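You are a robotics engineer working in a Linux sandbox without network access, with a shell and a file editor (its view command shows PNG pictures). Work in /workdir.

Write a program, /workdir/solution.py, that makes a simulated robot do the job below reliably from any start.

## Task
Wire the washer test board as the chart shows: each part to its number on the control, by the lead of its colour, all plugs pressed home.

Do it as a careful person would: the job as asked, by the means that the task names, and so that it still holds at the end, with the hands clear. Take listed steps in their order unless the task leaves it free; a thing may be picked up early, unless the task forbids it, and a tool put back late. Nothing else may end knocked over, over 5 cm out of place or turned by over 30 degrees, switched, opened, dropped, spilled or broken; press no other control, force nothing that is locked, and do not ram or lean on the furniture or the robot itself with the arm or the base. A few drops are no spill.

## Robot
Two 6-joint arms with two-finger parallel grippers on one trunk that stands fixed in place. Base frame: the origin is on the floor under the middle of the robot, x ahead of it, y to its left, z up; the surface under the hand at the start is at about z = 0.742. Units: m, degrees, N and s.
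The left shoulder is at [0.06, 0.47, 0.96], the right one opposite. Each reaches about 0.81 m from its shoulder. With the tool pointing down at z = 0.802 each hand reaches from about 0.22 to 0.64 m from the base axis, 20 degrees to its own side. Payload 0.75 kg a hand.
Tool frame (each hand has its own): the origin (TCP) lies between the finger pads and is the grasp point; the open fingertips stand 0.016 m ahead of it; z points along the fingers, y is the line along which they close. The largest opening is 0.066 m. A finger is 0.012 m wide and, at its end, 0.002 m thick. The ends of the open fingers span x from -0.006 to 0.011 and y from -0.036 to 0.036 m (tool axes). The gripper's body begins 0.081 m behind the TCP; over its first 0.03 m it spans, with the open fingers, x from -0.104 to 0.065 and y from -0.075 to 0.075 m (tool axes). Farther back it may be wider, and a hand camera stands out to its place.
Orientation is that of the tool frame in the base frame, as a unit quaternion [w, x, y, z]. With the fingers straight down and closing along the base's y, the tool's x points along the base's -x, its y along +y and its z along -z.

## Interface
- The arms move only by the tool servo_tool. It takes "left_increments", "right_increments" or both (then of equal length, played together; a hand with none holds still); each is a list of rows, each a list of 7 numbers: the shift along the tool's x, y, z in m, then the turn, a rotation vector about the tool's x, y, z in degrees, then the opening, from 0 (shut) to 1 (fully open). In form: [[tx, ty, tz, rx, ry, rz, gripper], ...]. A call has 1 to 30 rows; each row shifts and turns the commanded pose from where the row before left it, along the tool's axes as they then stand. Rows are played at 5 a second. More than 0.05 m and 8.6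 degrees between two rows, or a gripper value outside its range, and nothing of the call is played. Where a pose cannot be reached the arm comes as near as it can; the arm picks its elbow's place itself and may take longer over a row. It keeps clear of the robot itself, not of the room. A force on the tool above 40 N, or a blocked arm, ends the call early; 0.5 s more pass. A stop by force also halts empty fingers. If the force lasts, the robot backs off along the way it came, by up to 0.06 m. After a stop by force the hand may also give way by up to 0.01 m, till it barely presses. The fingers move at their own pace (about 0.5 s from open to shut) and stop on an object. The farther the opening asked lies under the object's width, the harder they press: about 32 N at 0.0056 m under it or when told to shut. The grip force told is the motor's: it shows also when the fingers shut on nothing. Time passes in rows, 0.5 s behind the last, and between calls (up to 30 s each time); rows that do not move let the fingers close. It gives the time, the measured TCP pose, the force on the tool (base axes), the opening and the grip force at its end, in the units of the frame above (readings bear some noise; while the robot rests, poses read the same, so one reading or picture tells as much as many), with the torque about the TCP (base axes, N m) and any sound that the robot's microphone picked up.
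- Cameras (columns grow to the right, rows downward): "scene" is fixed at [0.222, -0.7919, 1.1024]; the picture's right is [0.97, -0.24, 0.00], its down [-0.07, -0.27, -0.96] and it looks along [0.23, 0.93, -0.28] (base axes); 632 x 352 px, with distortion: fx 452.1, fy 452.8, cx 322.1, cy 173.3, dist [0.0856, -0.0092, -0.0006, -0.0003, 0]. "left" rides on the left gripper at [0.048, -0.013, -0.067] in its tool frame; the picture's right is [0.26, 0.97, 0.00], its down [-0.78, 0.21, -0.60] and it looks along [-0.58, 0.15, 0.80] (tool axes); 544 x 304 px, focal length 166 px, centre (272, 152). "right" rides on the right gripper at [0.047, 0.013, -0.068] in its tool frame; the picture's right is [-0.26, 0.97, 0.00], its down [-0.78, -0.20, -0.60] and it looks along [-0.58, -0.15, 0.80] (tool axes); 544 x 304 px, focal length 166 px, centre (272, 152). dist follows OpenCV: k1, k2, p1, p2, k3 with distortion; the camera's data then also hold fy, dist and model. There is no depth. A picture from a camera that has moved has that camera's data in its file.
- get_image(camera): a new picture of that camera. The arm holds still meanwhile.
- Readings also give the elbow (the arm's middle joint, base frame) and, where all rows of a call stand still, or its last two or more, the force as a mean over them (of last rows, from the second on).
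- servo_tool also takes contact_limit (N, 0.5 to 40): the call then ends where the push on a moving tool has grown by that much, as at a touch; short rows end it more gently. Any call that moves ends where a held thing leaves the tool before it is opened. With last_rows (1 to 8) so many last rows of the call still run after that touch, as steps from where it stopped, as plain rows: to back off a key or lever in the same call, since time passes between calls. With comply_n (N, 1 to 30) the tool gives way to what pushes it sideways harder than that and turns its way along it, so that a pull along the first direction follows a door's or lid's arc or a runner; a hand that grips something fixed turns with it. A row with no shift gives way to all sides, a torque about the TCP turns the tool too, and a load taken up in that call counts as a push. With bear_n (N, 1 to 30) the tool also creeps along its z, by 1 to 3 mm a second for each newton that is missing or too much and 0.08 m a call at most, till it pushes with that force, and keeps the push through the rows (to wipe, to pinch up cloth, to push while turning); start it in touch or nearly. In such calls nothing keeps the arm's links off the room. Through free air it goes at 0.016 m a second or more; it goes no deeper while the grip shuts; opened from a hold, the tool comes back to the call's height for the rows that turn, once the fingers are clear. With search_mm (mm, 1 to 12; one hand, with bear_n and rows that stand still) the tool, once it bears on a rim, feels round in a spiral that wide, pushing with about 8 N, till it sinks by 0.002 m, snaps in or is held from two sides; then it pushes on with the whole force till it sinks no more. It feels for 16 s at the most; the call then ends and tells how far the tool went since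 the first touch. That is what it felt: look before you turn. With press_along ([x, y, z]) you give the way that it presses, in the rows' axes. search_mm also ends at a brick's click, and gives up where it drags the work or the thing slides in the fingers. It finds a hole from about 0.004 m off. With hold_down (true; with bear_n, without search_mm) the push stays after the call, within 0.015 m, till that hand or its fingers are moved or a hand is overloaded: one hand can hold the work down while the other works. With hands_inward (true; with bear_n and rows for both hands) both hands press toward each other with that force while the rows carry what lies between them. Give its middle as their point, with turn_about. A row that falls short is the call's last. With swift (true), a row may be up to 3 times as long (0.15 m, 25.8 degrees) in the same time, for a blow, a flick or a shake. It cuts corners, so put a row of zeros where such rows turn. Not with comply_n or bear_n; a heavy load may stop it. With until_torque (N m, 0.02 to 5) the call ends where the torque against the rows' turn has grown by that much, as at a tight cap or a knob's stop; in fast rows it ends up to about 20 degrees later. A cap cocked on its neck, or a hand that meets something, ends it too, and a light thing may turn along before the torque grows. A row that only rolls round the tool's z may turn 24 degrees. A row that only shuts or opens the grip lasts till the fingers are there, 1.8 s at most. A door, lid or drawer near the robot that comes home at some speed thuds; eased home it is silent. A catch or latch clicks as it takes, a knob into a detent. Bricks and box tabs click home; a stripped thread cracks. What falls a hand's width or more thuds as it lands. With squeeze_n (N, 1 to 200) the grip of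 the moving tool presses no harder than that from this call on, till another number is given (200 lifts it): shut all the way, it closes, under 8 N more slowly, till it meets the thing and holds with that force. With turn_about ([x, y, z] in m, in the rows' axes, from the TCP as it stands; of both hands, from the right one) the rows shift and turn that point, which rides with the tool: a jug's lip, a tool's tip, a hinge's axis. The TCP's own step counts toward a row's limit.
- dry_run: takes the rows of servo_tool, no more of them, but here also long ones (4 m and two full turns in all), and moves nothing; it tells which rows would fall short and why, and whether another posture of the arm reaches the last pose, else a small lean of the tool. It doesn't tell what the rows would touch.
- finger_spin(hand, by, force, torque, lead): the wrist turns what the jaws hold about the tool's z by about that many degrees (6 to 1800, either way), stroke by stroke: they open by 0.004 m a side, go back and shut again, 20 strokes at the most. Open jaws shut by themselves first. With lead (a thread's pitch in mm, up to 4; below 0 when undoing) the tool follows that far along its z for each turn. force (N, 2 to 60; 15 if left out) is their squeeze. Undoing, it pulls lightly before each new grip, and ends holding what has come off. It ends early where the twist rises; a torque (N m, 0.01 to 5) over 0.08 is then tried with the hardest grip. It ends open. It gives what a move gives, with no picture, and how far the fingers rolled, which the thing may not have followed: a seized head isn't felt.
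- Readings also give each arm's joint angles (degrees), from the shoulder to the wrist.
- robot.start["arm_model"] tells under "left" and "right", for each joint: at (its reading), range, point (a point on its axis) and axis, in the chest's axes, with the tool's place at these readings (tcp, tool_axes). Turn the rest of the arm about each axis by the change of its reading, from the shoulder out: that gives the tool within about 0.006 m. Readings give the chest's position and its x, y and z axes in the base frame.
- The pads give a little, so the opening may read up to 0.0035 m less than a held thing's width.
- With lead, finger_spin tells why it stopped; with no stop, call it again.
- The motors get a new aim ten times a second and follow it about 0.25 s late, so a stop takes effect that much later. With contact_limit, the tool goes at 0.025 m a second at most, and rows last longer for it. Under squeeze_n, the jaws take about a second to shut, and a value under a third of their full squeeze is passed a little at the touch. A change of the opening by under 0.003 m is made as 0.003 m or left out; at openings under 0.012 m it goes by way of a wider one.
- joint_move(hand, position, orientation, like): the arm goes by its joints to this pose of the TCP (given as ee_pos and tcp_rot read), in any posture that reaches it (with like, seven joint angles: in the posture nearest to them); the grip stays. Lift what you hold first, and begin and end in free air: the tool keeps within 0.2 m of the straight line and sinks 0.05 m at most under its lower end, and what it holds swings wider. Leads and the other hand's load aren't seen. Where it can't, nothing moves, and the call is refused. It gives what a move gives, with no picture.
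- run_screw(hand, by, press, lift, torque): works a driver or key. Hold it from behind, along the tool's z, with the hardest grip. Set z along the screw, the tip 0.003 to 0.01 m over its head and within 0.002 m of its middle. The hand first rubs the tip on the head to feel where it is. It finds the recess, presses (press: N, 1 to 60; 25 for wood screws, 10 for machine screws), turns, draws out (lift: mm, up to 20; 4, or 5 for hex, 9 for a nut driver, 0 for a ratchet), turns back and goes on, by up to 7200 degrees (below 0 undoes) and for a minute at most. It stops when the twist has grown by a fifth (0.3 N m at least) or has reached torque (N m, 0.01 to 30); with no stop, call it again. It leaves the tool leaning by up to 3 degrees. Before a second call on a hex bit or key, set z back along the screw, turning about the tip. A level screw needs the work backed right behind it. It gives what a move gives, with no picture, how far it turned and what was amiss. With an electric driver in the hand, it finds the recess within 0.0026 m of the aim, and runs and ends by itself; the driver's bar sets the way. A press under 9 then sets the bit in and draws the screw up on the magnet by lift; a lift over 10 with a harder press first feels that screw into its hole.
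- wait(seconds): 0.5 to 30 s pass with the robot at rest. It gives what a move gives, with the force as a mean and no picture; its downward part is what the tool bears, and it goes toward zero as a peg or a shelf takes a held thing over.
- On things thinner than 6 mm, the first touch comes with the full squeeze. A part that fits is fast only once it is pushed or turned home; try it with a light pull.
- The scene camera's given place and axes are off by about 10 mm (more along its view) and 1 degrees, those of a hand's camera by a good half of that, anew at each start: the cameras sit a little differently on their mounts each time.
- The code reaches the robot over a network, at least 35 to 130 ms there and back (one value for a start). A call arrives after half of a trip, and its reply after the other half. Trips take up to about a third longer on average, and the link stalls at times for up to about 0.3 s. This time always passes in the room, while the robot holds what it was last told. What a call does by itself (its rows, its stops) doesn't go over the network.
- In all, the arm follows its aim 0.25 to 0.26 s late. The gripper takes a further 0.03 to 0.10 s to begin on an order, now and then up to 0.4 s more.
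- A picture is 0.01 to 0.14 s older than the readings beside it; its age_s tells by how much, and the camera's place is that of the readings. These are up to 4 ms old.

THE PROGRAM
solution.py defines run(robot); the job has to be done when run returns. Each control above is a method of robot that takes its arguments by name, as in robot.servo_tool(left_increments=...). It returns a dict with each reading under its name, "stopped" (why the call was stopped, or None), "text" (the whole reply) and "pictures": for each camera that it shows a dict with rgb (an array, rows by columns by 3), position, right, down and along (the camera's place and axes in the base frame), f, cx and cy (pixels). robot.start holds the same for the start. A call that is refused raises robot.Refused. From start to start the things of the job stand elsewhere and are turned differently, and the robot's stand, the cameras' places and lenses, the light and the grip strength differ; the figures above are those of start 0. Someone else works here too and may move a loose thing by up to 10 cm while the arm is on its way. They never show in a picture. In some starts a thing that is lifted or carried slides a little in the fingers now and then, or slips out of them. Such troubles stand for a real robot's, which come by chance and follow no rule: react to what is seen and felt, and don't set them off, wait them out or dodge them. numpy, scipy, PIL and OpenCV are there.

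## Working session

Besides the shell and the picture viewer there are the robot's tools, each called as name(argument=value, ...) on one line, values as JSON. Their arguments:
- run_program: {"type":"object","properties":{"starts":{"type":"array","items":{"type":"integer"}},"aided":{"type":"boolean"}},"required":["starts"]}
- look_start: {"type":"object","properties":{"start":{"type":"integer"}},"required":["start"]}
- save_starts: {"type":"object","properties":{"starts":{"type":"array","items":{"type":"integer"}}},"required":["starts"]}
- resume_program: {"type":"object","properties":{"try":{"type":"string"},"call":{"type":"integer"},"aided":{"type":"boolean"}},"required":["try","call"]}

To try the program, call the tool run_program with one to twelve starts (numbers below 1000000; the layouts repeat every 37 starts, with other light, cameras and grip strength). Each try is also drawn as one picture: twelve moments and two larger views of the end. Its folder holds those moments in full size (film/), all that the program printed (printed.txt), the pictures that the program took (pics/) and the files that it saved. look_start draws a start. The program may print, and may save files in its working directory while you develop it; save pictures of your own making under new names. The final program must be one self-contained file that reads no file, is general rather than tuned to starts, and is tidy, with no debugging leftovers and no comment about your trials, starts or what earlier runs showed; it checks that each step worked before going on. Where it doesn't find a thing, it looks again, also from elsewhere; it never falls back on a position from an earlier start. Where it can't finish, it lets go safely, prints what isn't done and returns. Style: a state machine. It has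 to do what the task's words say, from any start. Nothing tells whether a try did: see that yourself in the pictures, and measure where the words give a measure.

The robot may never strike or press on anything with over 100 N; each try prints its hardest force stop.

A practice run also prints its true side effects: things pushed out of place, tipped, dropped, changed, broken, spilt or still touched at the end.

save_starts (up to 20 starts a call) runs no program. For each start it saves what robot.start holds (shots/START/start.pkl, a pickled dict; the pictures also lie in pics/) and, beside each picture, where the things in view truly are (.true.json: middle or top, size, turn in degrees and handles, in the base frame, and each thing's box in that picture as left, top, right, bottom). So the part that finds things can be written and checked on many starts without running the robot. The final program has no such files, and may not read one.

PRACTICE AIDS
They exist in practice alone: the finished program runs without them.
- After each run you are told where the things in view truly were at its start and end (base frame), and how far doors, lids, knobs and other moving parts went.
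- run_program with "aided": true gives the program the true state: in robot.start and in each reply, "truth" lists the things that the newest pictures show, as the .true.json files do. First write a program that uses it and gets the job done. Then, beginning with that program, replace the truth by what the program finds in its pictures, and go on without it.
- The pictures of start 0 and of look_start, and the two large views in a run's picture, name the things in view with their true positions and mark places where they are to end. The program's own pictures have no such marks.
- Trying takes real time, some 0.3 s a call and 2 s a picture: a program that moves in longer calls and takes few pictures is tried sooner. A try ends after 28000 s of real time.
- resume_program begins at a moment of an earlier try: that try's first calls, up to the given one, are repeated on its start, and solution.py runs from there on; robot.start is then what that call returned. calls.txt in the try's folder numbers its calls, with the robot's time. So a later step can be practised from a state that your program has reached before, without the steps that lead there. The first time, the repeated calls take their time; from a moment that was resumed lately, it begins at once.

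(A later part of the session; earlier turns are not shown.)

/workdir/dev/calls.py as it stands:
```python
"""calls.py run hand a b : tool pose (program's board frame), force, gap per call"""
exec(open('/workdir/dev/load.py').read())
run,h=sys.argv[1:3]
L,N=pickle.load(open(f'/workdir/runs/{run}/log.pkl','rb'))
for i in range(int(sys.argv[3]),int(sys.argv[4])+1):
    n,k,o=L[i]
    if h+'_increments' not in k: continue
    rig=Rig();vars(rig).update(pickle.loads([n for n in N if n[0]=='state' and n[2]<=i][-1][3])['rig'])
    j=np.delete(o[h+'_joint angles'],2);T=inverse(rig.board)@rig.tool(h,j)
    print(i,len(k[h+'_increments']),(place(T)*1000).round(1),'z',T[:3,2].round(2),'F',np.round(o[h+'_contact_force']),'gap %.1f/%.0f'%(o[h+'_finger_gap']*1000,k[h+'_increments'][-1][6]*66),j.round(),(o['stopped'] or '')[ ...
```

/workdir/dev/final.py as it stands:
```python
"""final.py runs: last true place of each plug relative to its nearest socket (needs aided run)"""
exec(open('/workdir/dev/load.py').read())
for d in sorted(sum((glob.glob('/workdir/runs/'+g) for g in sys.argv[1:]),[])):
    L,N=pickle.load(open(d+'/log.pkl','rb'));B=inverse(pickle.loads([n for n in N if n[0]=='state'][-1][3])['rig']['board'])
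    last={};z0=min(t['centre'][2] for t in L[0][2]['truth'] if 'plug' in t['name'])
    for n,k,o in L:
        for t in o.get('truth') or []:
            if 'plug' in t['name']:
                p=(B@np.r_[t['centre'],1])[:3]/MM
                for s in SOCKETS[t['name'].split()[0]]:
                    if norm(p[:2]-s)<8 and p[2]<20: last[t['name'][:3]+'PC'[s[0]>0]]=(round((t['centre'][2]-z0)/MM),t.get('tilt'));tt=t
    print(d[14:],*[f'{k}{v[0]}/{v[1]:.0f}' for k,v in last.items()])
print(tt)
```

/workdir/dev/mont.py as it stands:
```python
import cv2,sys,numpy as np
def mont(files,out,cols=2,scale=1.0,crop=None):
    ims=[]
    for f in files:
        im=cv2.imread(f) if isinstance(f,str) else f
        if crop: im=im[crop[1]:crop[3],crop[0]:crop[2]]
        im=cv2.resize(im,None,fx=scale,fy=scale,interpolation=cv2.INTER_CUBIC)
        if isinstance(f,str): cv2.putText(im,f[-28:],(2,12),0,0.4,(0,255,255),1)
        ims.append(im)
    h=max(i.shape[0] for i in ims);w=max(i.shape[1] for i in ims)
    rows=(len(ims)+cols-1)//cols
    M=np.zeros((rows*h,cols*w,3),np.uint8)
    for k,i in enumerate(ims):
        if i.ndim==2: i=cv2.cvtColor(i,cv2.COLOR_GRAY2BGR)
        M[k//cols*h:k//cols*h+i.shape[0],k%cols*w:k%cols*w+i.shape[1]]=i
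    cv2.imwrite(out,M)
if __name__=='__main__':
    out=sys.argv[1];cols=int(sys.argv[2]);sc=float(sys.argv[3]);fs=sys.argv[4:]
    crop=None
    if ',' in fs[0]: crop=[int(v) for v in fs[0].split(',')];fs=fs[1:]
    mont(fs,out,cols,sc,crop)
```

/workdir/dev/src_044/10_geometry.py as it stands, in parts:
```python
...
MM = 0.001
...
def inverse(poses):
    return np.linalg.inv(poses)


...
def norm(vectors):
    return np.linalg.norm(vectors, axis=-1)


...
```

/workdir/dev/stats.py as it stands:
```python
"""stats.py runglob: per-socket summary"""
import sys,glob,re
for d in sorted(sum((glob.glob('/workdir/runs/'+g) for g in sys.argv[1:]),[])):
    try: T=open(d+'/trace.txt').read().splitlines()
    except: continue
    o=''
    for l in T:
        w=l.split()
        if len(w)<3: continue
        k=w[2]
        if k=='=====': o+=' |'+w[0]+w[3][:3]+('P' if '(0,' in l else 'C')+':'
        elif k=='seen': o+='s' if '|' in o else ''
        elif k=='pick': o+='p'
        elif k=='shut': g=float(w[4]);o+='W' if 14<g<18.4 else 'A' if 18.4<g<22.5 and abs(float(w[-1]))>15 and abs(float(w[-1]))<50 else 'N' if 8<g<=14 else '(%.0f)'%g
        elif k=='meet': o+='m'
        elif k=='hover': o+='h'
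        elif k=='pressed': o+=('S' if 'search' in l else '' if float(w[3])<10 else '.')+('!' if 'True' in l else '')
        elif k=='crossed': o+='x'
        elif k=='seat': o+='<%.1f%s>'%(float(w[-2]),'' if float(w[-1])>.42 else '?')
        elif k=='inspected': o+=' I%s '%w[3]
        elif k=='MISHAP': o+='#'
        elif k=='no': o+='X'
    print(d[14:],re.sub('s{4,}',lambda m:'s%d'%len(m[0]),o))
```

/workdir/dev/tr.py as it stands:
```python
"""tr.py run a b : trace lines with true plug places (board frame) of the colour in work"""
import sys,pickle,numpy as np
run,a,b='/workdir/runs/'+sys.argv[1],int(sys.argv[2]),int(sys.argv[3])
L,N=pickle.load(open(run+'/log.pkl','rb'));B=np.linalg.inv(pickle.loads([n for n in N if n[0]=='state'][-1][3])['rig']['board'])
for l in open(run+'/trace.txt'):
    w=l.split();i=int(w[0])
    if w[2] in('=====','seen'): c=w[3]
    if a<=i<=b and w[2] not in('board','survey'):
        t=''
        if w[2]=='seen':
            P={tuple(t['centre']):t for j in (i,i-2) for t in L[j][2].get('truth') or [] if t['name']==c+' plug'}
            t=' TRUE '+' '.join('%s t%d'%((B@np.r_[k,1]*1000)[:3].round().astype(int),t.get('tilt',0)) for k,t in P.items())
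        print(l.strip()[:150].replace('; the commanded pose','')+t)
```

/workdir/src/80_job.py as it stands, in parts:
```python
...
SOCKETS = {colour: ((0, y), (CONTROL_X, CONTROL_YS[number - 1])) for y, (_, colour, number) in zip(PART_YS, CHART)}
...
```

run_program(starts=[155,156,157,158,159,160,161,162,163,164,165,166], aided=true)

```text
start 155: the program ran to its end; ended at 1194 s after 686 calls; force stops 0; side effects: none; picture: runs/051_start155/film.png
truly, at the start (base frame, m): yellow lead middle [0.564, 0.39, 0.751]; yellow plug middle [0.541, 0.287, 0.754], turned -179.0 degrees; yellow plug middle [0.589, 0.287, 0.754], turned -179.0 degrees; red lead middle [0.353, -0.346, 0.751]; red plug middle [0.292, -0.26, 0.754], turned 22.0 degrees; red plug middle [0.336, -0.242, 0.754], turned 22.0 degrees; blue lead middle [0.301, 0.36, 0.751]; blue plug middle [0.278, 0.256, 0.754], turned -179.0 degrees; blue plug middle [0.326, 0.257, 0.754], turned -179.0 degrees; green lead middle [0.504, -0.326, 0.751]; green plug middle [0.48, -0.222, 0.754], turned -1.0 degrees; green plug middle [0.528, -0.223, 0.754], turned -1.0 degrees; black lead middle [0.426, 0.392, 0.751]; black plug middle [0.425, 0.286, 0.754], turned -168.0 degrees; black plug middle [0.472, 0.296, 0.754], turned -168.0 degrees; wiring chart middle [0.75, -0.024, 0.881], turned -82.0 degrees
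truly, at the end (base frame, m): yellow lead middle [0.502, 0.151, 0.848]; yellow plug middle [0.406, 0.159, 0.806], turned 86.0 degrees; yellow plug middle [0.536, 0.06, 0.806], turned -93.0 degrees; red lead middle [0.485, 0.07, 0.828]; red plug middle [0.402, 0.088, 0.806], turned -92.0 degrees; red plug middle [0.538, 0.112, 0.806], turned -92.0 degrees; blue lead middle [0.491, 0.012, 0.839]; blue plug middle [0.53, -0.044, 0.806], turned -93.0 degrees; blue plug middle [0.399, 0.015, 0.806], turned -93.0 degrees; green lead middle [0.49, -0.1, 0.834]; green plug middle [0.527, -0.096, 0.806], turned -93.0 degrees; green plug middle [0.395, -0.057, 0.806], turned 87.0 degrees; black lead middle [0.453, -0.074, 0.852]; black plug middle [0.533, 0.008, 0.807], turned -94.0 degrees; black plug middle [0.391, -0.129, 0.806], turned -93.0 degrees
real 2010 s, cpu 79 s, pics 178

start 156: the program ran to its end; ended at 1217 s after 707 calls; force stops 0; side effects: none; picture: runs/051_start156/film.png
truly, at the start (base frame, m): yellow lead middle [0.471, 0.437, 0.738]; yellow plug middle [0.434, 0.338, 0.742], turned 173.0 degrees; yellow plug middle [0.482, 0.332, 0.742], turned 173.0 degrees; red lead middle [0.303, -0.27, 0.738]; red plug middle [0.238, -0.187, 0.742], turned 25.0 degrees; red plug middle [0.281, -0.166, 0.742], turned 25.0 degrees; blue lead middle [0.258, 0.462, 0.738]; blue plug middle [0.235, 0.359, 0.742], turned -179.0 degrees; blue plug middle [0.283, 0.359, 0.742], turned -179.0 degrees; green lead middle [0.384, -0.281, 0.738]; green plug middle [0.355, -0.179, 0.742], turned 2.0 degrees; green plug middle [0.403, -0.177, 0.742], turned 2.0 degrees; black lead middle [0.368, 0.421, 0.738]; black plug middle [0.335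, 0.32, 0.742], turned 175.0 degrees; black plug middle [0.383, 0.316, 0.742], turned 175.0 degrees; wiring chart middle [0.666, 0.144, 0.868], turned -76.0 degrees
truly, at the end (base frame, m): yellow lead middle [0.415, 0.201, 0.829]; yellow plug middle [0.316, 0.209, 0.793], turned 89.0 degrees; yellow plug middle [0.447, 0.112, 0.793], turned -92.0 degrees; red lead middle [0.384, 0.141, 0.803]; red plug middle [0.449, 0.164, 0.793], turned 89.0 degrees; red plug middle [0.314, 0.136, 0.793], turned -91.0 degrees; blue lead middle [0.41, 0.069, 0.819]; blue plug middle [0.311, 0.065, 0.793], turned -94.0 degrees; blue plug middle [0.444, 0.009, 0.794], turned -93.0 degrees; green lead middle [0.404, 0.019, 0.814]; green plug middle [0.442, -0.044, 0.793], turned 90.0 degrees; green plug middle [0.309, -0.007, 0.793], turned 89.0 degrees; black lead middle [0.373, -0.004, 0.812]; black plug middle [0.446, 0.061, 0.794], turned -92.0 degrees; black plug middle [0.307, -0.079, 0.793], turned -93.0 degrees
In lift: stopped in row 4 (right hand): the held thing left the tool; the commanded pose is now the measured one
In pick: a pose was out of reach
real 2048 s, cpu 89 s, pics 189

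start 157: the program ran to its end; ended at 1622 s after 988 calls; force stops 1, the hardest at 40 N; side effects: none; picture: runs/051_start157/film.png
truly, at the start (base frame, m): yellow lead middle [0.528, 0.329, 0.733]; yellow plug middle [0.518, 0.224, 0.736], turned -172.0 degrees; yellow plug middle [0.566, 0.23, 0.736], turned -172.0 degrees; red lead middle [0.459, -0.39, 0.734]; red plug middle [0.388, -0.309, 0.736], turned 30.0 degrees; red plug middle [0.433, -0.29, 0.736], turned 30.0 degrees; blue lead middle [0.279, 0.325, 0.733]; blue plug middle [0.284, 0.219, 0.736], turned -164.0 degrees; blue plug middle [0.33, 0.232, 0.736], turned -164.0 degrees; green lead middle [0.516, -0.403, 0.734]; green plug middle [0.484, -0.305, 0.737], turned 3.0 degrees; green plug middle [0.528, -0.296, 0.736], turned 5.0 degrees; black lead middle [0.461, 0.362, 0.733]; black plug middle [0.416, 0.265, 0.736], turned 168.0 degrees; black plug middle [0.463, 0.255, 0.736], turned 168.0 degrees; wiring chart middle [0.689, -0.014, 0.863], turned -87.0 degrees
truly, at the end (base frame, m): yellow lead middle [0.491, 0.096, 0.813]; yellow plug middle [0.394, 0.119, 0.788], turned 91.0 degrees; yellow plug middle [0.532, 0.032, 0.788], turned -88.0 degrees; red lead middle [0.46, 0.088, 0.804]; red plug middle [0.529, 0.084, 0.788], turned -88.0 degrees; red plug middle [0.397, 0.047, 0.788], turned 92.0 degrees; blue lead middle [0.496, -0.001, 0.817]; blue plug middle [0.535, -0.07, 0.789], turned -88.0 degrees; blue plug middle [0.399, -0.024, 0.788], turned -89.0 degrees; green lead middle [0.487, -0.132, 0.794]; green plug middle [0.537, -0.123, 0.788], turned -88.0 degrees; green plug middle [0.402, -0.097, 0.788], turned 92.0 degrees; black lead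 middle [0.49, -0.109, 0.848]; black plug middle [0.533, -0.02, 0.788], turned 91.0 degrees; black plug middle [0.404, -0.168, 0.788], turned -88.0 degrees
In meet: stopped in row 4 (left hand): the held thing left the tool; the commanded pose is now the measured one
real 2641 s, cpu 115 s, pics 266

start 158: the program ran to its end; ended at 1143 s after 632 calls; force stops 0; side effects: none; picture: runs/051_start158/film.png
truly, at the start (base frame, m): yellow lead middle [0.62, 0.223, 0.734]; yellow plug middle [0.55, 0.144, 0.738], turned 152.0 degrees; yellow plug middle [0.592, 0.121, 0.738], turned 152.0 degrees; red lead middle [0.279, -0.443, 0.734]; red plug middle [0.289, -0.338, 0.738], turned -18.0 degrees; red plug middle [0.334, -0.353, 0.738], turned -18.0 degrees; blue lead middle [0.355, 0.229, 0.734]; blue plug middle [0.302, 0.137, 0.738], turned 163.0 degrees; blue plug middle [0.348, 0.123, 0.738], turned 163.0 degrees; green lead middle [0.491, -0.482, 0.734]; green plug middle [0.427, -0.398, 0.738], turned 24.0 degrees; green plug middle [0.47, -0.378, 0.738], turned 24.0 degrees; black lead middle [0.439, 0.262, 0.734]; black plug middle [0.4, 0.163, 0.738], turned 171.0 degrees; black plug middle [0.448, 0.156, 0.738], turned 171.0 degrees; wiring chart middle [0.73, -0.093, 0.864], turned -105.0 degrees
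truly, at the end (base frame, m): yellow lead middle [0.467, 0.009, 0.805]; yellow plug middle [0.372, 0.027, 0.789], turned 83.0 degrees; yellow plug middle [0.494, -0.081, 0.789], turned -97.0 degrees; red lead middle [0.432, -0.085, 0.809]; red plug middle [0.363, -0.044, 0.789], turned -97.0 degrees; red plug middle [0.5, -0.029, 0.789], turned -97.0 degrees; blue lead middle [0.444, -0.156, 0.811]; blue plug middle [0.481, -0.184, 0.789], turned -97.0 degrees; blue plug middle [0.355, -0.116, 0.789], turned -98.0 degrees; green lead middle [0.431, -0.237, 0.798]; green plug middle [0.346, -0.188, 0.789], turned 83.0 degrees; green plug middle [0.475, -0.235, 0.789], turned 82.0 degrees; black lead middle [0.44, -0.235, 0.837]; black plug middle [0.337, -0.259, 0.789], turned -97.0 degrees; black plug middle [0.488, -0.132, 0.789], turned 83.0 degrees
real 1775 s, cpu 86 s, pics 175

start 159: the program ran to its end; ended at 1111 s after 637 calls; force stops 0; side effects: none; picture: runs/051_start159/film.png
truly, at the start (base frame, m): yellow lead middle [0.427, 0.396, 0.741]; yellow plug middle [0.418, 0.291, 0.744], turned -172.0 degrees; yellow plug middle [0.465, 0.297, 0.744], turned -172.0 degrees; red lead middle [0.302, -0.346, 0.741]; red plug middle [0.285, -0.242, 0.744], turned -4.0 degrees; red plug middle [0.333, -0.245, 0.744], turned -4.0 degrees; blue lead middle [0.237, 0.365, 0.741]; blue plug middle [0.201, 0.265, 0.744], turned 174.0 degrees; blue plug middle [0.249, 0.259, 0.744], turned 174.0 degrees; green lead middle [0.484, -0.323, 0.741]; green plug middle [0.435, -0.229, 0.744], turned 14.0 degrees; green plug middle [0.482, -0.218, 0.744], turned 14.0 degrees; black lead middle [0.328, 0.356, 0.741]; black plug middle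 [0.308, 0.251, 0.744], turned -178.0 degrees; black plug middle [0.356, 0.253, 0.744], turned -178.0 degrees; wiring chart middle [0.69, 0.057, 0.871], turned -82.0 degrees
truly, at the end (base frame, m): yellow lead middle [0.413, 0.15, 0.831]; yellow plug middle [0.314, 0.151, 0.796], turned 92.0 degrees; yellow plug middle [0.451, 0.064, 0.796], turned -88.0 degrees; red lead middle [0.387, 0.053, 0.811]; red plug middle [0.449, 0.116, 0.796], turned 92.0 degrees; red plug middle [0.316, 0.079, 0.796], turned -86.0 degrees; blue lead middle [0.412, 0.02, 0.816]; blue plug middle [0.318, 0.007, 0.796], turned -89.0 degrees; blue plug middle [0.454, -0.04, 0.796], turned -89.0 degrees; green lead middle [0.421, -0.068, 0.815]; green plug middle [0.321, -0.064, 0.796], turned 93.0 degrees; green plug middle [0.456, -0.092, 0.796], turned 92.0 degrees; black lead middle [0.373, -0.082, 0.836]; black plug middle [0.452, 0.011, 0.796], turned -88.0 degrees; black plug middle [0.323, -0.136, 0.796], turned -88.0 degrees
real 1813 s, cpu 77 s, pics 170

start 160: the program ran to its end; ended at 1140 s after 656 calls; force stops 0; side effects: none; picture: runs/051_start160/film.png
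truly, at the start (base frame, m): yellow lead middle [0.489, 0.339, 0.748]; yellow plug middle [0.496, 0.233, 0.751], turned -163.0 degrees; yellow plug middle [0.542, 0.247, 0.751], turned -163.0 degrees; red lead middle [0.27, -0.369, 0.748]; red plug middle [0.303, -0.269, 0.751], turned -31.0 degrees; red plug middle [0.344, -0.294, 0.751], turned -31.0 degrees; blue lead middle [0.27, 0.298, 0.751]; blue plug middle [0.202, 0.213, 0.751], turned 152.0 degrees; blue plug middle [0.248, 0.197, 0.751], turned 153.0 degrees; green lead middle [0.525, -0.363, 0.748]; green plug middle [0.492, -0.262, 0.751], turned 5.0 degrees; green plug middle [0.539, -0.258, 0.751], turned 5.0 degrees; black lead middle [0.31, 0.328, 0.748]; black plug middle [0.351, 0.23, 0.751], turned -146.0 degrees; black plug middle [0.39, 0.257, 0.751], turned -146.0 degrees; wiring chart middle [0.715, 0.112, 0.878], turned -85.0 degrees
truly, at the end (base frame, m): yellow lead middle [0.434, 0.098, 0.83]; yellow plug middle [0.335, 0.115, 0.803], turned 95.0 degrees; yellow plug middle [0.475, 0.033, 0.803], turned -86.0 degrees; red lead middle [0.406, 0.066, 0.826]; red plug middle [0.472, 0.085, 0.803], turned 94.0 degrees; red plug middle [0.34, 0.044, 0.803], turned -87.0 degrees; blue lead middle [0.412, -0.106, 0.844]; blue plug middle [0.345, -0.028, 0.803], turned -86.0 degrees; blue plug middle [0.482, -0.071, 0.803], turned -86.0 degrees; green lead middle [0.443, -0.132, 0.813]; green plug middle [0.35, -0.1, 0.803], turned 95.0 degrees; green plug middle [0.486, -0.123, 0.803], turned 94.0 degrees; black lead middle [0.438, -0.102, 0.821]; black plug middle [0.479, -0.019, 0.803], turned -87.0 degrees; black plug middle [0.355, -0.172, 0.803], turned -87.0 degrees
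real 1582 s, cpu 77 s, pics 177

start 161: the program ran to its end; ended at 1434 s after 823 calls; force stops 2, the hardest at 44 N; side effects: none; picture: runs/051_start161/film.png
truly, at the start (base frame, m): yellow lead middle [0.467, 0.312, 0.735]; yellow plug middle [0.455, 0.209, 0.739], turned -177.0 degrees; yellow plug middle [0.503, 0.211, 0.739], turned -173.0 degrees; red lead middle [0.246, -0.373, 0.735]; red plug middle [0.243, -0.267, 0.739], turned -11.0 degrees; red plug middle [0.29, -0.276, 0.739], turned -11.0 degrees; blue lead middle [0.289, 0.368, 0.735]; blue plug middle [0.257, 0.267, 0.739], turned 176.0 degrees; blue plug middle [0.305, 0.264, 0.739], turned 176.0 degrees; green lead middle [0.413, -0.406, 0.735]; green plug middle [0.433, -0.303, 0.739], turned -25.0 degrees; green plug middle [0.477, -0.323, 0.739], turned -25.0 degrees; black lead middle [0.387, 0.339, 0.735]; black plug middle [0.354, 0.238, 0.739], turned 171.0 degrees; black plug middle [0.396, 0.235, 0.739], turned 170.0 degrees; wiring chart middle [0.706, 0.054, 0.865], turned -82.0 degrees
truly, at the end (base frame, m): yellow lead middle [0.37, 0.079, 0.827]; yellow plug middle [0.462, 0.02, 0.792], turned -94.0 degrees; yellow plug middle [0.336, 0.12, 0.79], turned -94.0 degrees; red lead middle [0.387, 0.055, 0.817]; red plug middle [0.466, 0.07, 0.791], turned 86.0 degrees; red plug middle [0.33, 0.049, 0.792], turned -94.0 degrees; blue lead middle [0.432, -0.04, 0.816]; blue plug middle [0.325, -0.023, 0.79], turned 86.0 degrees; blue plug middle [0.455, -0.085, 0.79], turned -95.0 degrees; green lead middle [0.415, -0.145, 0.799]; green plug middle [0.32, -0.095, 0.79], turned 87.0 degrees; green plug middle [0.452, -0.137, 0.79], turned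 -95.0 degrees; black lead middle [0.376, -0.102, 0.817]; black plug middle [0.459, -0.033, 0.79], turned 85.0 degrees; black plug middle [0.315, -0.167, 0.79], turned -94.0 degrees
In lift: stopped in row 4 (left hand): the held thing left the tool; the commanded pose is now the measured one
In inspect: stopped in row 7 (left hand): the force on the tool passed its limit at 44 N (the readings are from after the stop); the commanded pose is now the measured one
In recover: stopped in row 4 (left hand): the force on the tool passed its limit at 40 N (the readings are from after the stop); the commanded pose is now the measured one
real 2167 s, cpu 94 s, pics 233

start 162: the program ran to its end; ended at 1302 s after 730 calls; force stops 2, the hardest at 45 N; side effects: none; picture: runs/051_start162/film.png
truly, at the start (base frame, m): yellow lead middle [0.474, 0.373, 0.745]; yellow plug middle [0.493, 0.269, 0.748], turned -156.0 degrees; yellow plug middle [0.537, 0.289, 0.748], turned -156.0 degrees; red lead middle [0.306, -0.317, 0.745]; red plug middle [0.287, -0.213, 0.748], turned -3.0 degrees; red plug middle [0.335, -0.216, 0.748], turned -3.0 degrees; blue lead middle [0.221, 0.369, 0.745]; blue plug middle [0.191, 0.267, 0.748], turned 177.0 degrees; blue plug middle [0.239, 0.264, 0.748], turned 177.0 degrees; green lead middle [0.431, -0.373, 0.745]; green plug middle [0.389, -0.276, 0.748], turned 10.0 degrees; green plug middle [0.437, -0.268, 0.748], turned 10.0 degrees; black lead middle [0.382, 0.414, 0.745]; black plug middle [0.359, 0.31, 0.748], turned -179.0 degrees; black plug middle [0.407, 0.31, 0.748], turned -179.0 degrees; wiring chart middle [0.688, 0.086, 0.875], turned -93.0 degrees
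truly, at the end (base frame, m): yellow lead middle [0.426, 0.159, 0.831]; yellow plug middle [0.326, 0.165, 0.799], turned 89.0 degrees; yellow plug middle [0.458, 0.071, 0.799], turned -90.0 degrees; red lead middle [0.391, 0.066, 0.81]; red plug middle [0.324, 0.093, 0.799], turned -89.0 degrees; red plug middle [0.459, 0.123, 0.8], turned -91.0 degrees; blue lead middle [0.403, -0.025, 0.825]; blue plug middle [0.323, 0.021, 0.799], turned 88.0 degrees; blue plug middle [0.456, -0.033, 0.799], turned -92.0 degrees; green lead middle [0.415, -0.072, 0.819]; green plug middle [0.456, -0.085, 0.8], turned -91.0 degrees; green plug middle [0.322, -0.051, 0.8], turned 91.0 degrees; black lead middle [0.393, -0.032, 0.822]; black plug middle [0.457, 0.019, 0.799], turned 90.0 degrees; black plug middle [0.32, -0.123, 0.799], turned -91.0 degrees
In pick: stopped in row 1 (right hand): the force on the tool passed its limit at 45 N (the readings are from after the stop); the commanded pose is now the measured one
In pick: stopped in row 1 (right hand): the force on the tool passed its limit at 42 N (the readings are from after the stop); the commanded pose is now the measured one
real 1994 s, cpu 98 s, pics 211

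start 163: the program ran to its end; ended at 1144 s after 659 calls; force stops 0; side effects: none; picture: runs/051_start163/film.png
truly, at the start (base frame, m): yellow lead middle [0.577, 0.367, 0.748]; yellow plug middle [0.525, 0.275, 0.751], turned 163.0 degrees; yellow plug middle [0.571, 0.261, 0.751], turned 163.0 degrees; red lead middle [0.313, -0.34, 0.748]; red plug middle [0.251, -0.255, 0.751], turned 23.0 degrees; red plug middle [0.295, -0.236, 0.751], turned 23.0 degrees; blue lead middle [0.217, 0.359, 0.748]; blue plug middle [0.183, 0.258, 0.751], turned 175.0 degrees; blue plug middle [0.231, 0.253, 0.751], turned 175.0 degrees; green lead middle [0.57, -0.302, 0.748]; green plug middle [0.482, -0.243, 0.751], turned 43.0 degrees; green plug middle [0.517, -0.211, 0.751], turned 43.0 degrees; black lead middle [0.304, 0.409, 0.748]; black plug middle [0.319, 0.303, 0.751], turned -159.0 degrees; black plug middle [0.364, 0.321, 0.751], turned -159.0 degrees; wiring chart middle [0.65, -0.019, 0.878], turned -85.0 degrees
truly, at the end (base frame, m): yellow lead middle [0.411, 0.157, 0.831]; yellow plug middle [0.311, 0.166, 0.803], turned 97.0 degrees; yellow plug middle [0.455, 0.09, 0.803], turned -83.0 degrees; red lead middle [0.383, 0.118, 0.829]; red plug middle [0.449, 0.142, 0.803], turned 97.0 degrees; red plug middle [0.319, 0.095, 0.803], turned -84.0 degrees; blue lead middle [0.419, 0.029, 0.837]; blue plug middle [0.327, 0.023, 0.803], turned -84.0 degrees; blue plug middle [0.466, -0.013, 0.803], turned -85.0 degrees; green lead middle [0.433, -0.072, 0.813]; green plug middle [0.335, -0.048, 0.803], turned 96.0 degrees; green plug middle [0.472, -0.065, 0.803], turned 97.0 degrees; black lead middle [0.379, -0.018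, 0.84]; black plug middle [0.343, -0.12, 0.803], turned -84.0 degrees; black plug middle [0.461, 0.038, 0.804], turned -84.0 degrees
real 1855 s, cpu 83 s, pics 182

start 164: the program ran to its end; ended at 1155 s after 672 calls; force stops 0; side effects: none; picture: runs/051_start164/film.png
truly, at the start (base frame, m): yellow lead middle [0.411, 0.27, 0.741]; yellow plug middle [0.422, 0.165, 0.744], turned -161.0 degrees; yellow plug middle [0.467, 0.18, 0.744], turned -161.0 degrees; red lead middle [0.337, -0.456, 0.741]; red plug middle [0.29, -0.362, 0.744], turned 13.0 degrees; red plug middle [0.336, -0.351, 0.744], turned 13.0 degrees; blue lead middle [0.259, 0.307, 0.741]; blue plug middle [0.208, 0.214, 0.744], turned 165.0 degrees; blue plug middle [0.254, 0.201, 0.744], turned 165.0 degrees; green lead middle [0.509, -0.402, 0.741]; green plug middle [0.458, -0.309, 0.744], turned 15.0 degrees; green plug middle [0.504, -0.297, 0.744], turned 15.0 degrees; black lead middle [0.333, 0.298, 0.741]; black plug middle [0.303, 0.196, 0.744], turned 176.0 degrees; black plug middle [0.351, 0.193, 0.744], turned 176.0 degrees; wiring chart middle [0.698, -0.174, 0.871], turned -68.0 degrees
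truly, at the end (base frame, m): yellow lead middle [0.422, 0.055, 0.847]; yellow plug middle [0.319, 0.07, 0.796], turned 95.0 degrees; yellow plug middle [0.461, -0.009, 0.796], turned 96.0 degrees; red lead middle [0.406, 0.043, 0.804]; red plug middle [0.455, 0.041, 0.797], turned 96.0 degrees; red plug middle [0.326, -0.002, 0.796], turned -85.0 degrees; blue lead middle [0.441, -0.073, 0.82]; blue plug middle [0.332, -0.074, 0.796], turned 96.0 degrees; blue plug middle [0.471, -0.113, 0.796], turned -86.0 degrees; green lead middle [0.432, -0.174, 0.804]; green plug middle [0.339, -0.146, 0.796], turned 96.0 degrees; green plug middle [0.475, -0.164, 0.797], turned 95.0 degrees; black lead middle [0.397, -0.156, 0.82]; black plug middle [0.466, -0.061, 0.796], turned 94.0 degrees; black plug middle [0.347, -0.217, 0.796], turned -85.0 degrees
real 1730 s, cpu 77 s, pics 184

start 165: the program ran to its end; ended at 1400 s after 803 calls; force stops 0; side effects: none; picture: runs/051_start165/film.png
truly, at the start (base frame, m): yellow lead middle [0.609, 0.254, 0.748]; yellow plug middle [0.604, 0.148, 0.751], turned -169.0 degrees; yellow plug middle [0.651, 0.157, 0.751], turned -169.0 degrees; red lead middle [0.4, -0.405, 0.749]; red plug middle [0.341, -0.315, 0.751], turned 19.0 degrees; red plug middle [0.388, -0.302, 0.751], turned 22.0 degrees; blue lead middle [0.386, 0.299, 0.748]; blue plug middle [0.347, 0.2, 0.751], turned 172.0 degrees; blue plug middle [0.395, 0.194, 0.751], turned 172.0 degrees; green lead middle [0.443, -0.446, 0.748]; green plug middle [0.471, -0.344, 0.751], turned -27.0 degrees; green plug middle [0.509, -0.365, 0.751], turned -26.0 degrees; black lead middle [0.524, 0.252, 0.748]; black plug middle [0.49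, 0.152, 0.751], turned 174.0 degrees; black plug middle [0.537, 0.147, 0.751], turned 174.0 degrees
truly, at the end (base frame, m): yellow lead middle [0.516, 0.001, 0.824]; yellow plug middle [0.442, 0.075, 0.803], turned 83.0 degrees; yellow plug middle [0.565, -0.032, 0.802], turned 83.0 degrees; red lead middle [0.502, 0.019, 0.828]; red plug middle [0.571, 0.02, 0.802], turned 83.0 degrees; red plug middle [0.434, 0.004, 0.802], turned 83.0 degrees; blue lead middle [0.509, -0.137, 0.834]; blue plug middle [0.553, -0.135, 0.802], turned -97.0 degrees; blue plug middle [0.426, -0.068, 0.802], turned -98.0 degrees; green lead middle [0.53, -0.157, 0.839]; green plug middle [0.546, -0.187, 0.803], turned 84.0 degrees; green plug middle [0.418, -0.139, 0.803], turned 85.0 degrees; black lead middle [0.49, -0.149, 0.838]; black plug middle [0.409, -0.211, 0.802], turned -98.0 degrees; black plug middle [0.558, -0.084, 0.803], turned -97.0 degrees
In hand_over: the other hand got no hold of the plug
In hand_over: the other hand got no hold of the plug
In hand_over: the other hand got no hold of the plug
real 2186 s, cpu 88 s, pics 212

start 166: the program ran to its end; ended at 1089 s after 647 calls; force stops 0; side effects: none; picture: runs/051_start166/film.png
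truly, at the start (base frame, m): yellow lead middle [0.679, 0.33, 0.744]; yellow plug middle [0.616, 0.245, 0.747], turned 156.0 degrees; yellow plug middle [0.66, 0.226, 0.747], turned 156.0 degrees; red lead middle [0.42, -0.387, 0.744]; red plug middle [0.442, -0.284, 0.747], turned -25.0 degrees; red plug middle [0.485, -0.304, 0.747], turned -25.0 degrees; blue lead middle [0.323, 0.344, 0.745]; blue plug middle [0.299, 0.237, 0.747], turned 176.0 degrees; blue plug middle [0.344, 0.246, 0.747], turned 175.0 degrees; green lead middle [0.54, -0.339, 0.744]; green plug middle [0.485, -0.246, 0.747], turned 4.0 degrees; green plug middle [0.533, -0.242, 0.747], turned 4.0 degrees; black lead middle [0.37, 0.369, 0.745]; black plug middle [0.403, 0.276, 0.747], turned -142.0 degrees; black plug middle [0.444, 0.285, 0.747], turned -148.0 degrees
truly, at the end (base frame, m): yellow lead middle [0.521, 0.138, 0.841]; yellow plug middle [0.425, 0.13, 0.798], turned 98.0 degrees; yellow plug middle [0.569, 0.054, 0.798], turned -83.0 degrees; red lead middle [0.537, 0.067, 0.82]; red plug middle [0.563, 0.106, 0.798], turned -84.0 degrees; red plug middle [0.434, 0.058, 0.798], turned -84.0 degrees; blue lead middle [0.505, -0.087, 0.834]; blue plug middle [0.442, -0.013, 0.798], turned -83.0 degrees; blue plug middle [0.581, -0.049, 0.798], turned -85.0 degrees; green lead middle [0.546, -0.05, 0.812]; green plug middle [0.45, -0.085, 0.798], turned 96.0 degrees; green plug middle [0.587, -0.101, 0.798], turned 97.0 degrees; black lead middle [0.526, -0.066, 0.816]; black plug middle [0.575, 0.002, 0.799], turned 98.0 degrees; black plug middle [0.459, -0.156, 0.798], turned 97.0 degrees
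real 1710 s, cpu 75 s, pics 170
```

```bash
cd /workdir; python3 dev/stats.py '051_*' | sed -E 's/\|[0-9]+[a-z]{3}[PC]:s{1,3}pp[WN]m[WN]{0,2}h\.{1,3}!\.!<[-0-9.]+> //g; s/(<[-0-9.]+>){10} I10/I10/'; python3 dev/final.py '051_*' | head -12 | sed -E 's/ [a-z]{3}[PC]5[123]\/[0-4]//g'
```

```text
051_start155  |47greP:sppWmWWhhh.!.!<1.1> |193bluC:sppWm(21)Wh......!<-0.3> |250bluP:sppNmNmWWh.!.!<0.8> |415redP:sppWmWh.....<2.0>W.!.!<0.4> |531yelP:sppWmWWh.!.!<1.4>W.....<0.8> |598yelC:sppWmWWh..!.!<1.0><0.9>I10 
051_start156  |156bluC:sppWm(19)Wh...!.!<1.8>W.....<0.8> |318blaC:sppWmWhhhhSmNWhh..!.!<0.7> |435redP:sppW# |453redP:spp# |622yelC:sppWmNWh.!.!<0.4>I10 
051_start157  |109greC:spp |127greC:s7ppNmWWh..!.!<-0.3> |237bluC:sppWm(21)WhSh..!.!<-0.4> |414blaC:s9 |532redP:sppWmWhhhhSmNWh..!.!<0.5> |681redC:sppWm# |817yelC:sppWmNWhhhShS!.!<-0.4><2.1><2.9><2.3><1.4><0.1><-0.3><1.0><1.1><1.6><-0.7><0.6><-0.9> I9  |938redP:<1.6>W.....<0.9>I10 
051_start158  |47greP:sppWmWWhS.!.!<0.4> |161bluC:sppWmWh....!.!<-0.2> |372redP:sppWm(21)Wh..!.!<0.1> |548yelC:ssppNmWh.!.!<-0.0>I10 
051_start159  |47greP:sppWmWWhS.!.!<0.4> |107greC:sppNmWWhS..!.!<0.1> |224bluP:sppWmWh.!.!<1.3>W.....<1.4> |544yelC:sppWmWWh.!.!<0.4>I10 
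051_start160  |47greP:sppWm(19)WWh..!.!<1.7>W.....<0.7> |125greC:sppNmNWhS...!.!<0.1> |350blaC:ssppAmWWh.!.!<-0.1> |571yelC:sppWmWWh..!.!<0.0>I10 
051_start161  |47greP:sppWmWWhS.!.!<0.8> |489yelP:sppW# |560yelC:sppWmNWh.!.!<0.1>##<1.8><3.7?><-0.7?><3.5?><1.1><0.2><0.9><0.9><0.5><-0.4><-0.8><-0.6> I9  |665yelP:<3.0?>(2) |675yelP:s4ppWmWWh.!.!<0.7><2.2><1.9>I10 
051_start162  |104greC:spp# |121greC:spp# |138greC:sppNmNWhS...!.!<0.1> |207bluC:sppWmWhS.!.!<-0.4> |365blaC:s10ppNmNmNWh.!.!<0.0> |644yelC:sppWmWWh.!.!<-0.3>I10 
051_start163  |311blaC:ssppNmWNmNWhSh..!.!<1.1> |507yelP:sppWmWWh.!.!<1.4>W.....<0.4> |573yelC:sppWmNWh.!.!<-0.1>I10 
051_start164  |254blaP:sppWmWhS..!.!<0.9> |409redC:sppNmNWh..!.!<1.7>W.....<1.0> |531yelC:sppWmWWh.!.!<0.1><0.8><0.6><0.4><-0.2><3.4><2.8><3.6><0.5><0.5><0.6><-0.3><-0.3> I9  |620blaP:<2.8>W.....<1.1>I10 
051_start165  |47greP:sppWmWWhS..!.!<0.6> |265blaP:sppWmWhhSh.!.!<0.5> |401redP:sppWm(30)(30)(30)#m(30)(29)(30)(29)#m(30)(30)(28)(30)# |533redP:sppWmWhS.!.!<0.4> |590redC:sppNmNWh.....<1.9>W.!.!<0.1> |654yelP:sppWmWWhS.....<1.6>W.!.!<0.1> |727yelC:sppWmWh.!.!<-0.2>I10 
051_start166  |161bluC:sppWmWhh..!.!<-0.6> |340blaC:sppNmAh.!.!<-0.3> |385redP:sppWmWhS..!.!<0.1> |557yelC:sppWmWWh.!.!<-0.3>I10 
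051_start155
051_start156
051_start157
051_start158
051_start159
051_start160
051_start161
051_start162
051_start163
051_start164 blaC59/1 redC53/5
051_start165
051_start166
```

```bash
cd /workdir && cat > dev/hist.py <<'EOF'
"""hist.py run colour P|C : true height history of the plug at that socket"""
exec(open('/workdir/dev/load.py').read())
d='/workdir/runs/'+sys.argv[1];c=sys.argv[2];s=SOCKETS[c]['PC'.index(sys.argv[3])]
L,N=pickle.load(open(d+'/log.pkl','rb'));B=inverse(pickle.loads([n for n in N if n[0]=='state'][-1][3])['rig']['board'])
last=None;out=[]
for i,(n,k,o) in enumerate(L):
    for t in o.get('truth') or []:
        if t['name']==c+' plug':
            p=(B@np.r_[t['centre'],1])[:3]/MM
            if norm(p[:2]-s)<8 and p[2]<20:
                v=(round(t['centre'][2]*1000),round(t['tilt']/2)*2)
                if v!=last: out.append('%d:%d/%d'%(i,*v))
                last=v
print(sys.argv[1:],*out)
EOF
python3 dev/hist.py 051_start157 red P; python3 dev/hist.py 051_start164 black P; python3 dev/hist.py 051_start161 red P; python3 dev/hist.py 051_start161 yellow C;  python3 dev/tr.py 051_start161 605 665 | cut -c1-130; python3 dev/calls.py 051_start161 left 610 630
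```

```text
['051_start157', 'red', 'P'] 578:794/2 593:795/2 628:795/4 629:793/4 630:792/4 673:793/0 674:792/0 675:788/0 695:789/6 697:789/4 714:789/6 716:789/4 883:789/2 947:788/2
['051_start164', 'black', 'P'] 299:801/0 302:798/0 303:796/0 329:797/6 330:798/4 631:797/4 632:796/2 633:796/0 636:796/4
['051_start161', 'red', 'P'] 426:796/0 427:795/0 428:794/0 429:790/0 449:792/6 452:792/4 627:792/2
['051_start161', 'yellow', 'C'] 605:797/0 606:795/0 607:790/0 613:791/4 616:791/0 619:791/4 622:791/6 623:792/6 624:792/4 625:792/6 627:792/4
605 t1049 pressed 9 False [0.1 -0.5 2.4 -0.3 -0.4 0.2] [0.0 -0.2 9.4]
606 t1052 pressed 9 False [-0.1 -0.9 4.1 -0.5 -0.4 0.1] [0.4 -1.0 11.5]
607 t1055 pressed 13 True [0.0 -0.6 8.7 -0.7 -0.3 -0.1] [-0.1 1.7 10.7]
608 t1058 pressed 18 True [-0.1 -0.7 8.9 -0.4 -0.5 -0.2] [-2.3 0.3 21]
611 t1062 seat (134.7, 52) 0.12 0.694
613 t1068 STOP stopped in row 7 (left hand): the force on the tool changed by as much as was asked now lies on the row's line, as 
613 t1068 snagged 0 0 0 0 [-20 8.0 38]
614 t1077 STOP stopped in row 17 (left hand): the force on the tool changed by as much as was asked now lies on the row's line, as
614 t1077 snagged 0.04 0 0 30 [35 9.5 63]
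615 t1086 STOP stopped in row 15 (left hand): the force on the tool changed by as much as was asked now lies on the row's line, as
615 t1086 snagged 0 0.07 0 0 [-19.4 72 33]
616 t1090 STOP stopped in row 4 (left hand): the force on the tool changed by as much as was asked now lies on the row's line, as 
616 t1090 snagged 0 -0.07 0 0 [1.0 38 13.8]
617 t1091 STOP stopped in row 2 (left hand): the force on the tool changed by as much as was asked now lies on the row's line, as 
617 t1091 snagged 0 0 50 0 [1.1 38 13.9]
618 t1093 STOP stopped in row 2 (left hand): the force on the tool changed by as much as was asked now lies on the row's line, as 
618 t1093 snagged 0 0 -50 0 [1.3 39 14.1]
619 t1095 STOP stopped in row 7 (left hand): the force on the tool passed its limit at 44 N (the readings are from after the stop)
619 t1095 MISHAP inspect stopped in row 7 (left hand): the force on the tool passed its limit at 44 N (the readings are from after
621 t1099 STOP stopped in row 4 (left hand): the force on the tool changed by as much as was asked now lies on the row's line, as 
621 t1099 snagged 0 0 0 0 [3.3 16.0 5.8]
622 t1105 STOP stopped in row 13 (left hand): the force on the tool changed by as much as was asked now lies on the row's line, as
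622 t1105 snagged 0.04 0 0 30 [39 11.4 32]
623 t1110 STOP stopped in row 11 (left hand): the force on the tool changed by as much as was asked now lies on the row's line, as
623 t1110 snagged 0 0.07 0 0 [-1.7 42 -3.0]
624 t1116 STOP stopped in row 8 (left hand): the force on the tool changed by as much as was asked now lies on the row's line, as 
624 t1116 snagged 0 -0.07 0 0 [21 -38 8.2]
626 t1128 STOP stopped in row 4 (left hand): the force on the tool passed its limit at 40 N (the readings are from after the stop)
626 t1128 MISHAP recover stopped in row 4 (left hand): the force on the tool passed its limit at 40 N (the readings are from after
632 t1150 seat (0, 72) 1.84 0.734
635 t1153 seat (0, 144) 3.67 0.323
637 t1154 seat (0, 144) -0.662 0.352
639 t1156 seat (0, 144) 3.49 0.361
642 t1160 seat (134.7, 52) 1.12 0.772
645 t1163 seat (134.7, 104) 0.189 0.471
649 t1171 seat (0, -144) 0.923 0.759
652 t1174 seat (0, -72) 0.875 0.825
655 t1178 seat (0, 0) 0.478 0.723
658 t1182 seat (134.7, -104) -0.419 0.696
661 t1186 seat (134.7, -52) -0.849 0.682
664 t1190 seat (134.7, 0) -0.569 0.789
665 t1192 inspected 9
665 t1192 ===== yellow (0, 144) left
610 2 [134.   48.4  29.6] z [ 0.51 -0.   -0.86] F [0. 1. 1.] gap 31.7/32 [ 56.  50.  65. -32.  50.  73.] 
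612 2 [134.   48.4  29.6] z [ 0.51 -0.   -0.86] F [-1.  1. -0.] gap 31.7/32 [ 56.  50.  65. -32.  50.  73.] 
613 10 [113.2  55.1  68.3] z [ 0.42  0.07 -0.9 ] F [ 1. -2. -5.] gap 32.0/32 [ 57.  47.  61. -25.  62.  66.] stopped in row 7 
614 19 [167.4  60.4  91.6] z [ 0.84  0.05 -0.54] F [ 1. -0. -2.] gap 32.0/32 [ 59.  46.  73. -70.  50. 100.] stopped in row 17
615 19 [109.8 119.4  61.5] z [ 0.46  0.05 -0.89] F [ 0. -3. -4.] gap 31.7/32 [ 53.  36.  84. -30.  48.  67.] stopped in row 15
616 17 [131.6  87.1  42.7] z [ 0.48  0.06 -0.87] F [ 2. -4.  5.] gap 32.4/32 [ 54.  45.  71. -32.  52.  71.] stopped in row 4 
617 21 [132.4  87.5  43.2] z [ 0.49  0.06 -0.87] F [ 1. -3.  5.] gap 32.4/32 [ 54.  45.  72. -32.  52.  71.] stopped in row 2 
618 25 [132.7  87.8  43.3] z [ 0.49  0.05 -0.87] F [ 2. -2.  4.] gap 32.4/32 [ 54.  44.  73. -32.  50.  72.] stopped in row 2 
619 8 [42.5 97.8 46.5] z [ 0.44  0.11 -0.89] F [-2.  5.  1.] gap 31.7/32 [ 62.  36.  87. -33.  53.  80.] stopped in row 7 
620 2 [42.5 96.9 45.8] z [ 0.44  0.11 -0.89] F [-2.  6.  1.] gap 31.7/32 [ 62.  36.  87. -32.  53.  80.] 
621 10 [ 44.6 113.8  50.9] z [ 0.38  0.18 -0.91] F [ 2. -1. -6.] gap 31.7/32 [ 60.  36.  85. -29.  59.  74.] stopped in row 4 
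622 17 [ 80.6 111.3  77.8] z [ 0.79  0.11 -0.6 ] F [ 4. -1. -5.] gap 31.7/32 [ 64.  35.  96. -71.  52. 108.] stopped in row 13
623 19 [ 37.5 138.7  42.5] z [ 0.41  0.14 -0.9 ] F [ 2. -0. -6.] gap 31.7/32 [ 59.  32.  96. -33.  50.  78.] stopped in row 11
624 14 [65.7 61.7 54.3] z [ 0.4  0.2 -0.9] F [ 3. -1. -3.] gap 31.7/32 [ 62.  46.  66. -28.  69.  74.] stopped in row 8 
625 24 [ 39.8  96.5 192.6] z [ 0.24  0.38 -0.89] F [  4.  -1. -21.] gap 32.0/32 [ 61.  40.  50. -24. 101. 105.]  heard: pop
626 11 [ 27.  129.7 176.1] z [ 0.16  0.42 -0.89] F [-4.  7. -3.] gap 31.7/32 [ 59.  35.  61. -22.  99.  95.] stopped in row 4 
627 30 [ 42.7  97.8 210.4] z [ 0.37 -0.25 -0.89] F [-0. -1. -4.] gap 31.7/32 [ 55.  14.  89. -10.  52.   8.] 
628 2 [ 42.7  97.3 211.1] z [ 0.37 -0.25 -0.89] F [-0. -1. -3.] gap 31.7/32 [55. 14. 89. -9. 52.  8.] 
629 4 [ 10.  114.2 283.2] z [ 0.37 -0.25 -0.89] F [ 0.  0. -4.] gap 31.7/32 [57.  6. 86. -9. 63.  8.]  heard: thud
630 10 [-56.6 395.  241.6] z [ 0.02 -0.01 -1.  ] F [ 4. -2.  2.] gap 31.7/32 [ 22. -19. 117.   0.  82.  24.] 
```

```bash
cd /workdir && cat dev/pic.py | head -20; ls runs/051_start161/film | head -40 | tr '\n' ' '; python3 dev/tr.py 051_start161 560 606 | cut -c1-170; python3 dev/pic.py view/a.png 2 1.6 0,0,544,304 051_start161:594 051_start161:600 051_start161:611
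```

```text
"""pic.py out cols scale crop run:idx ... : raw pictures by log index (last picture at or before idx)"""
exec(open('/workdir/dev/load.py').read())
out,cols,s,crop=sys.argv[1],int(sys.argv[2]),float(sys.argv[3]),[int(v) for v in sys.argv[4].split(',')];ims=[];C={}
for a in sys.argv[5:]:
    if ':' in a: run,a=a.split(':')
    if run not in C: C={run:pickle.load(open(f'runs/{run}/log.pkl','rb'))[0]}
    L=C[run];i=int(a)
    while not L[i][2].get('pictures'): i-=1
    c,p=list(L[i][2]['pictures'].items())[-1];im=cv2.imdecode(p['rgb'],1)[crop[1]:crop[3],crop[0]:crop[2],::-1]
    im=((im/255)**.7*255).astype(np.uint8)
    ims.append(label(cv2.resize(im,None,fx=s,fy=s,interpolation=cv2.INTER_CUBIC),f'{run[9:]}:{i} {c[0]}'))
mont(ims,out,cols)
00_0s.png 01_38s.png 02_103s.png 03_150s.png 04_218s.png 05_308s.png 06_499s.png 07_688s.png 08_909s.png 09_1068s.png 10_1249s.png 11_1434s.png 560 t980 ===== yellow (134.7, 52) left
566 t988 seen yellow [87 201 -32 71] [85 202 -33 39] [87 204 -24 47] [86 194 -39 29] [87 203 -29 45] TRUE [ 88 201 -30] t62 [  1 142  13] t0
568 t993 pick left 0.778 1.82 [87 202 -30] [-41 -29 -28] [0.0 60 -0.0]
570 t995 pick left 0.791 1.81 [86 203 -29] [-41 -28 -28] [0.0 60 -0.0]
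572 t997 straddle 0 [-0.3 -0.7 0.8]
573 t998 shut left 16.9 [-0.3 -1.2 12.9] -60.1 0.0217
575 t1000 held left 0.677 60.3 [-1.6 14.8] -62 moved 0.309 [-1.3 1.9] -1.91
575 t1000 meet 2.95 [40 63 209] [-1.0 -0.1 0.2] 0.201 [42 19.0 84 37 59 -60] [40 34 88 92 65 -22] [35 18.7 106 91 55 68]
579 t1011 held left right 0.696 120 [-1.5 15.6] -62.7 moved 0.0972 [0.1 0.7] -0.685
583 t1016 shut right 10.8 [0.1 0.4 22] 165 -89.8
588 t1024 held left right 0.594 113 [0.2 24] 165 moved -89.9 [0.1 1.1] 0.612
591 t1027 shut left 16.9 [6.1 0.9 14.6] 29.9 -0.247
595 t1029 held left right 0.652 120 [6.1 15.4] 34.1 moved -0.195 [0.0 0.8] 4.14
600 t1044 held left 0.711 79.4 [6.4 15.2] 30.2 moved -0.373 [0.3 -0.3] -3.86
603 t1047 hover [-0.2 -0.2 -2.3 0.0 -0.1 0.1] [56 48 66 -31 51 72]
604 t1048 pressed 2 False [-0.2 0.3 0.5 -0.2 -0.2 0.1] [-2.7 4.8 5.8]
605 t1049 pressed 9 False [0.1 -0.5 2.4 -0.3 -0.4 0.2] [0.0 -0.2 9.4]
606 t1052 pressed 9 False [-0.1 -0.9 4.1 -0.5 -0.4 0.1] [0.4 -1.0 11.5]
```

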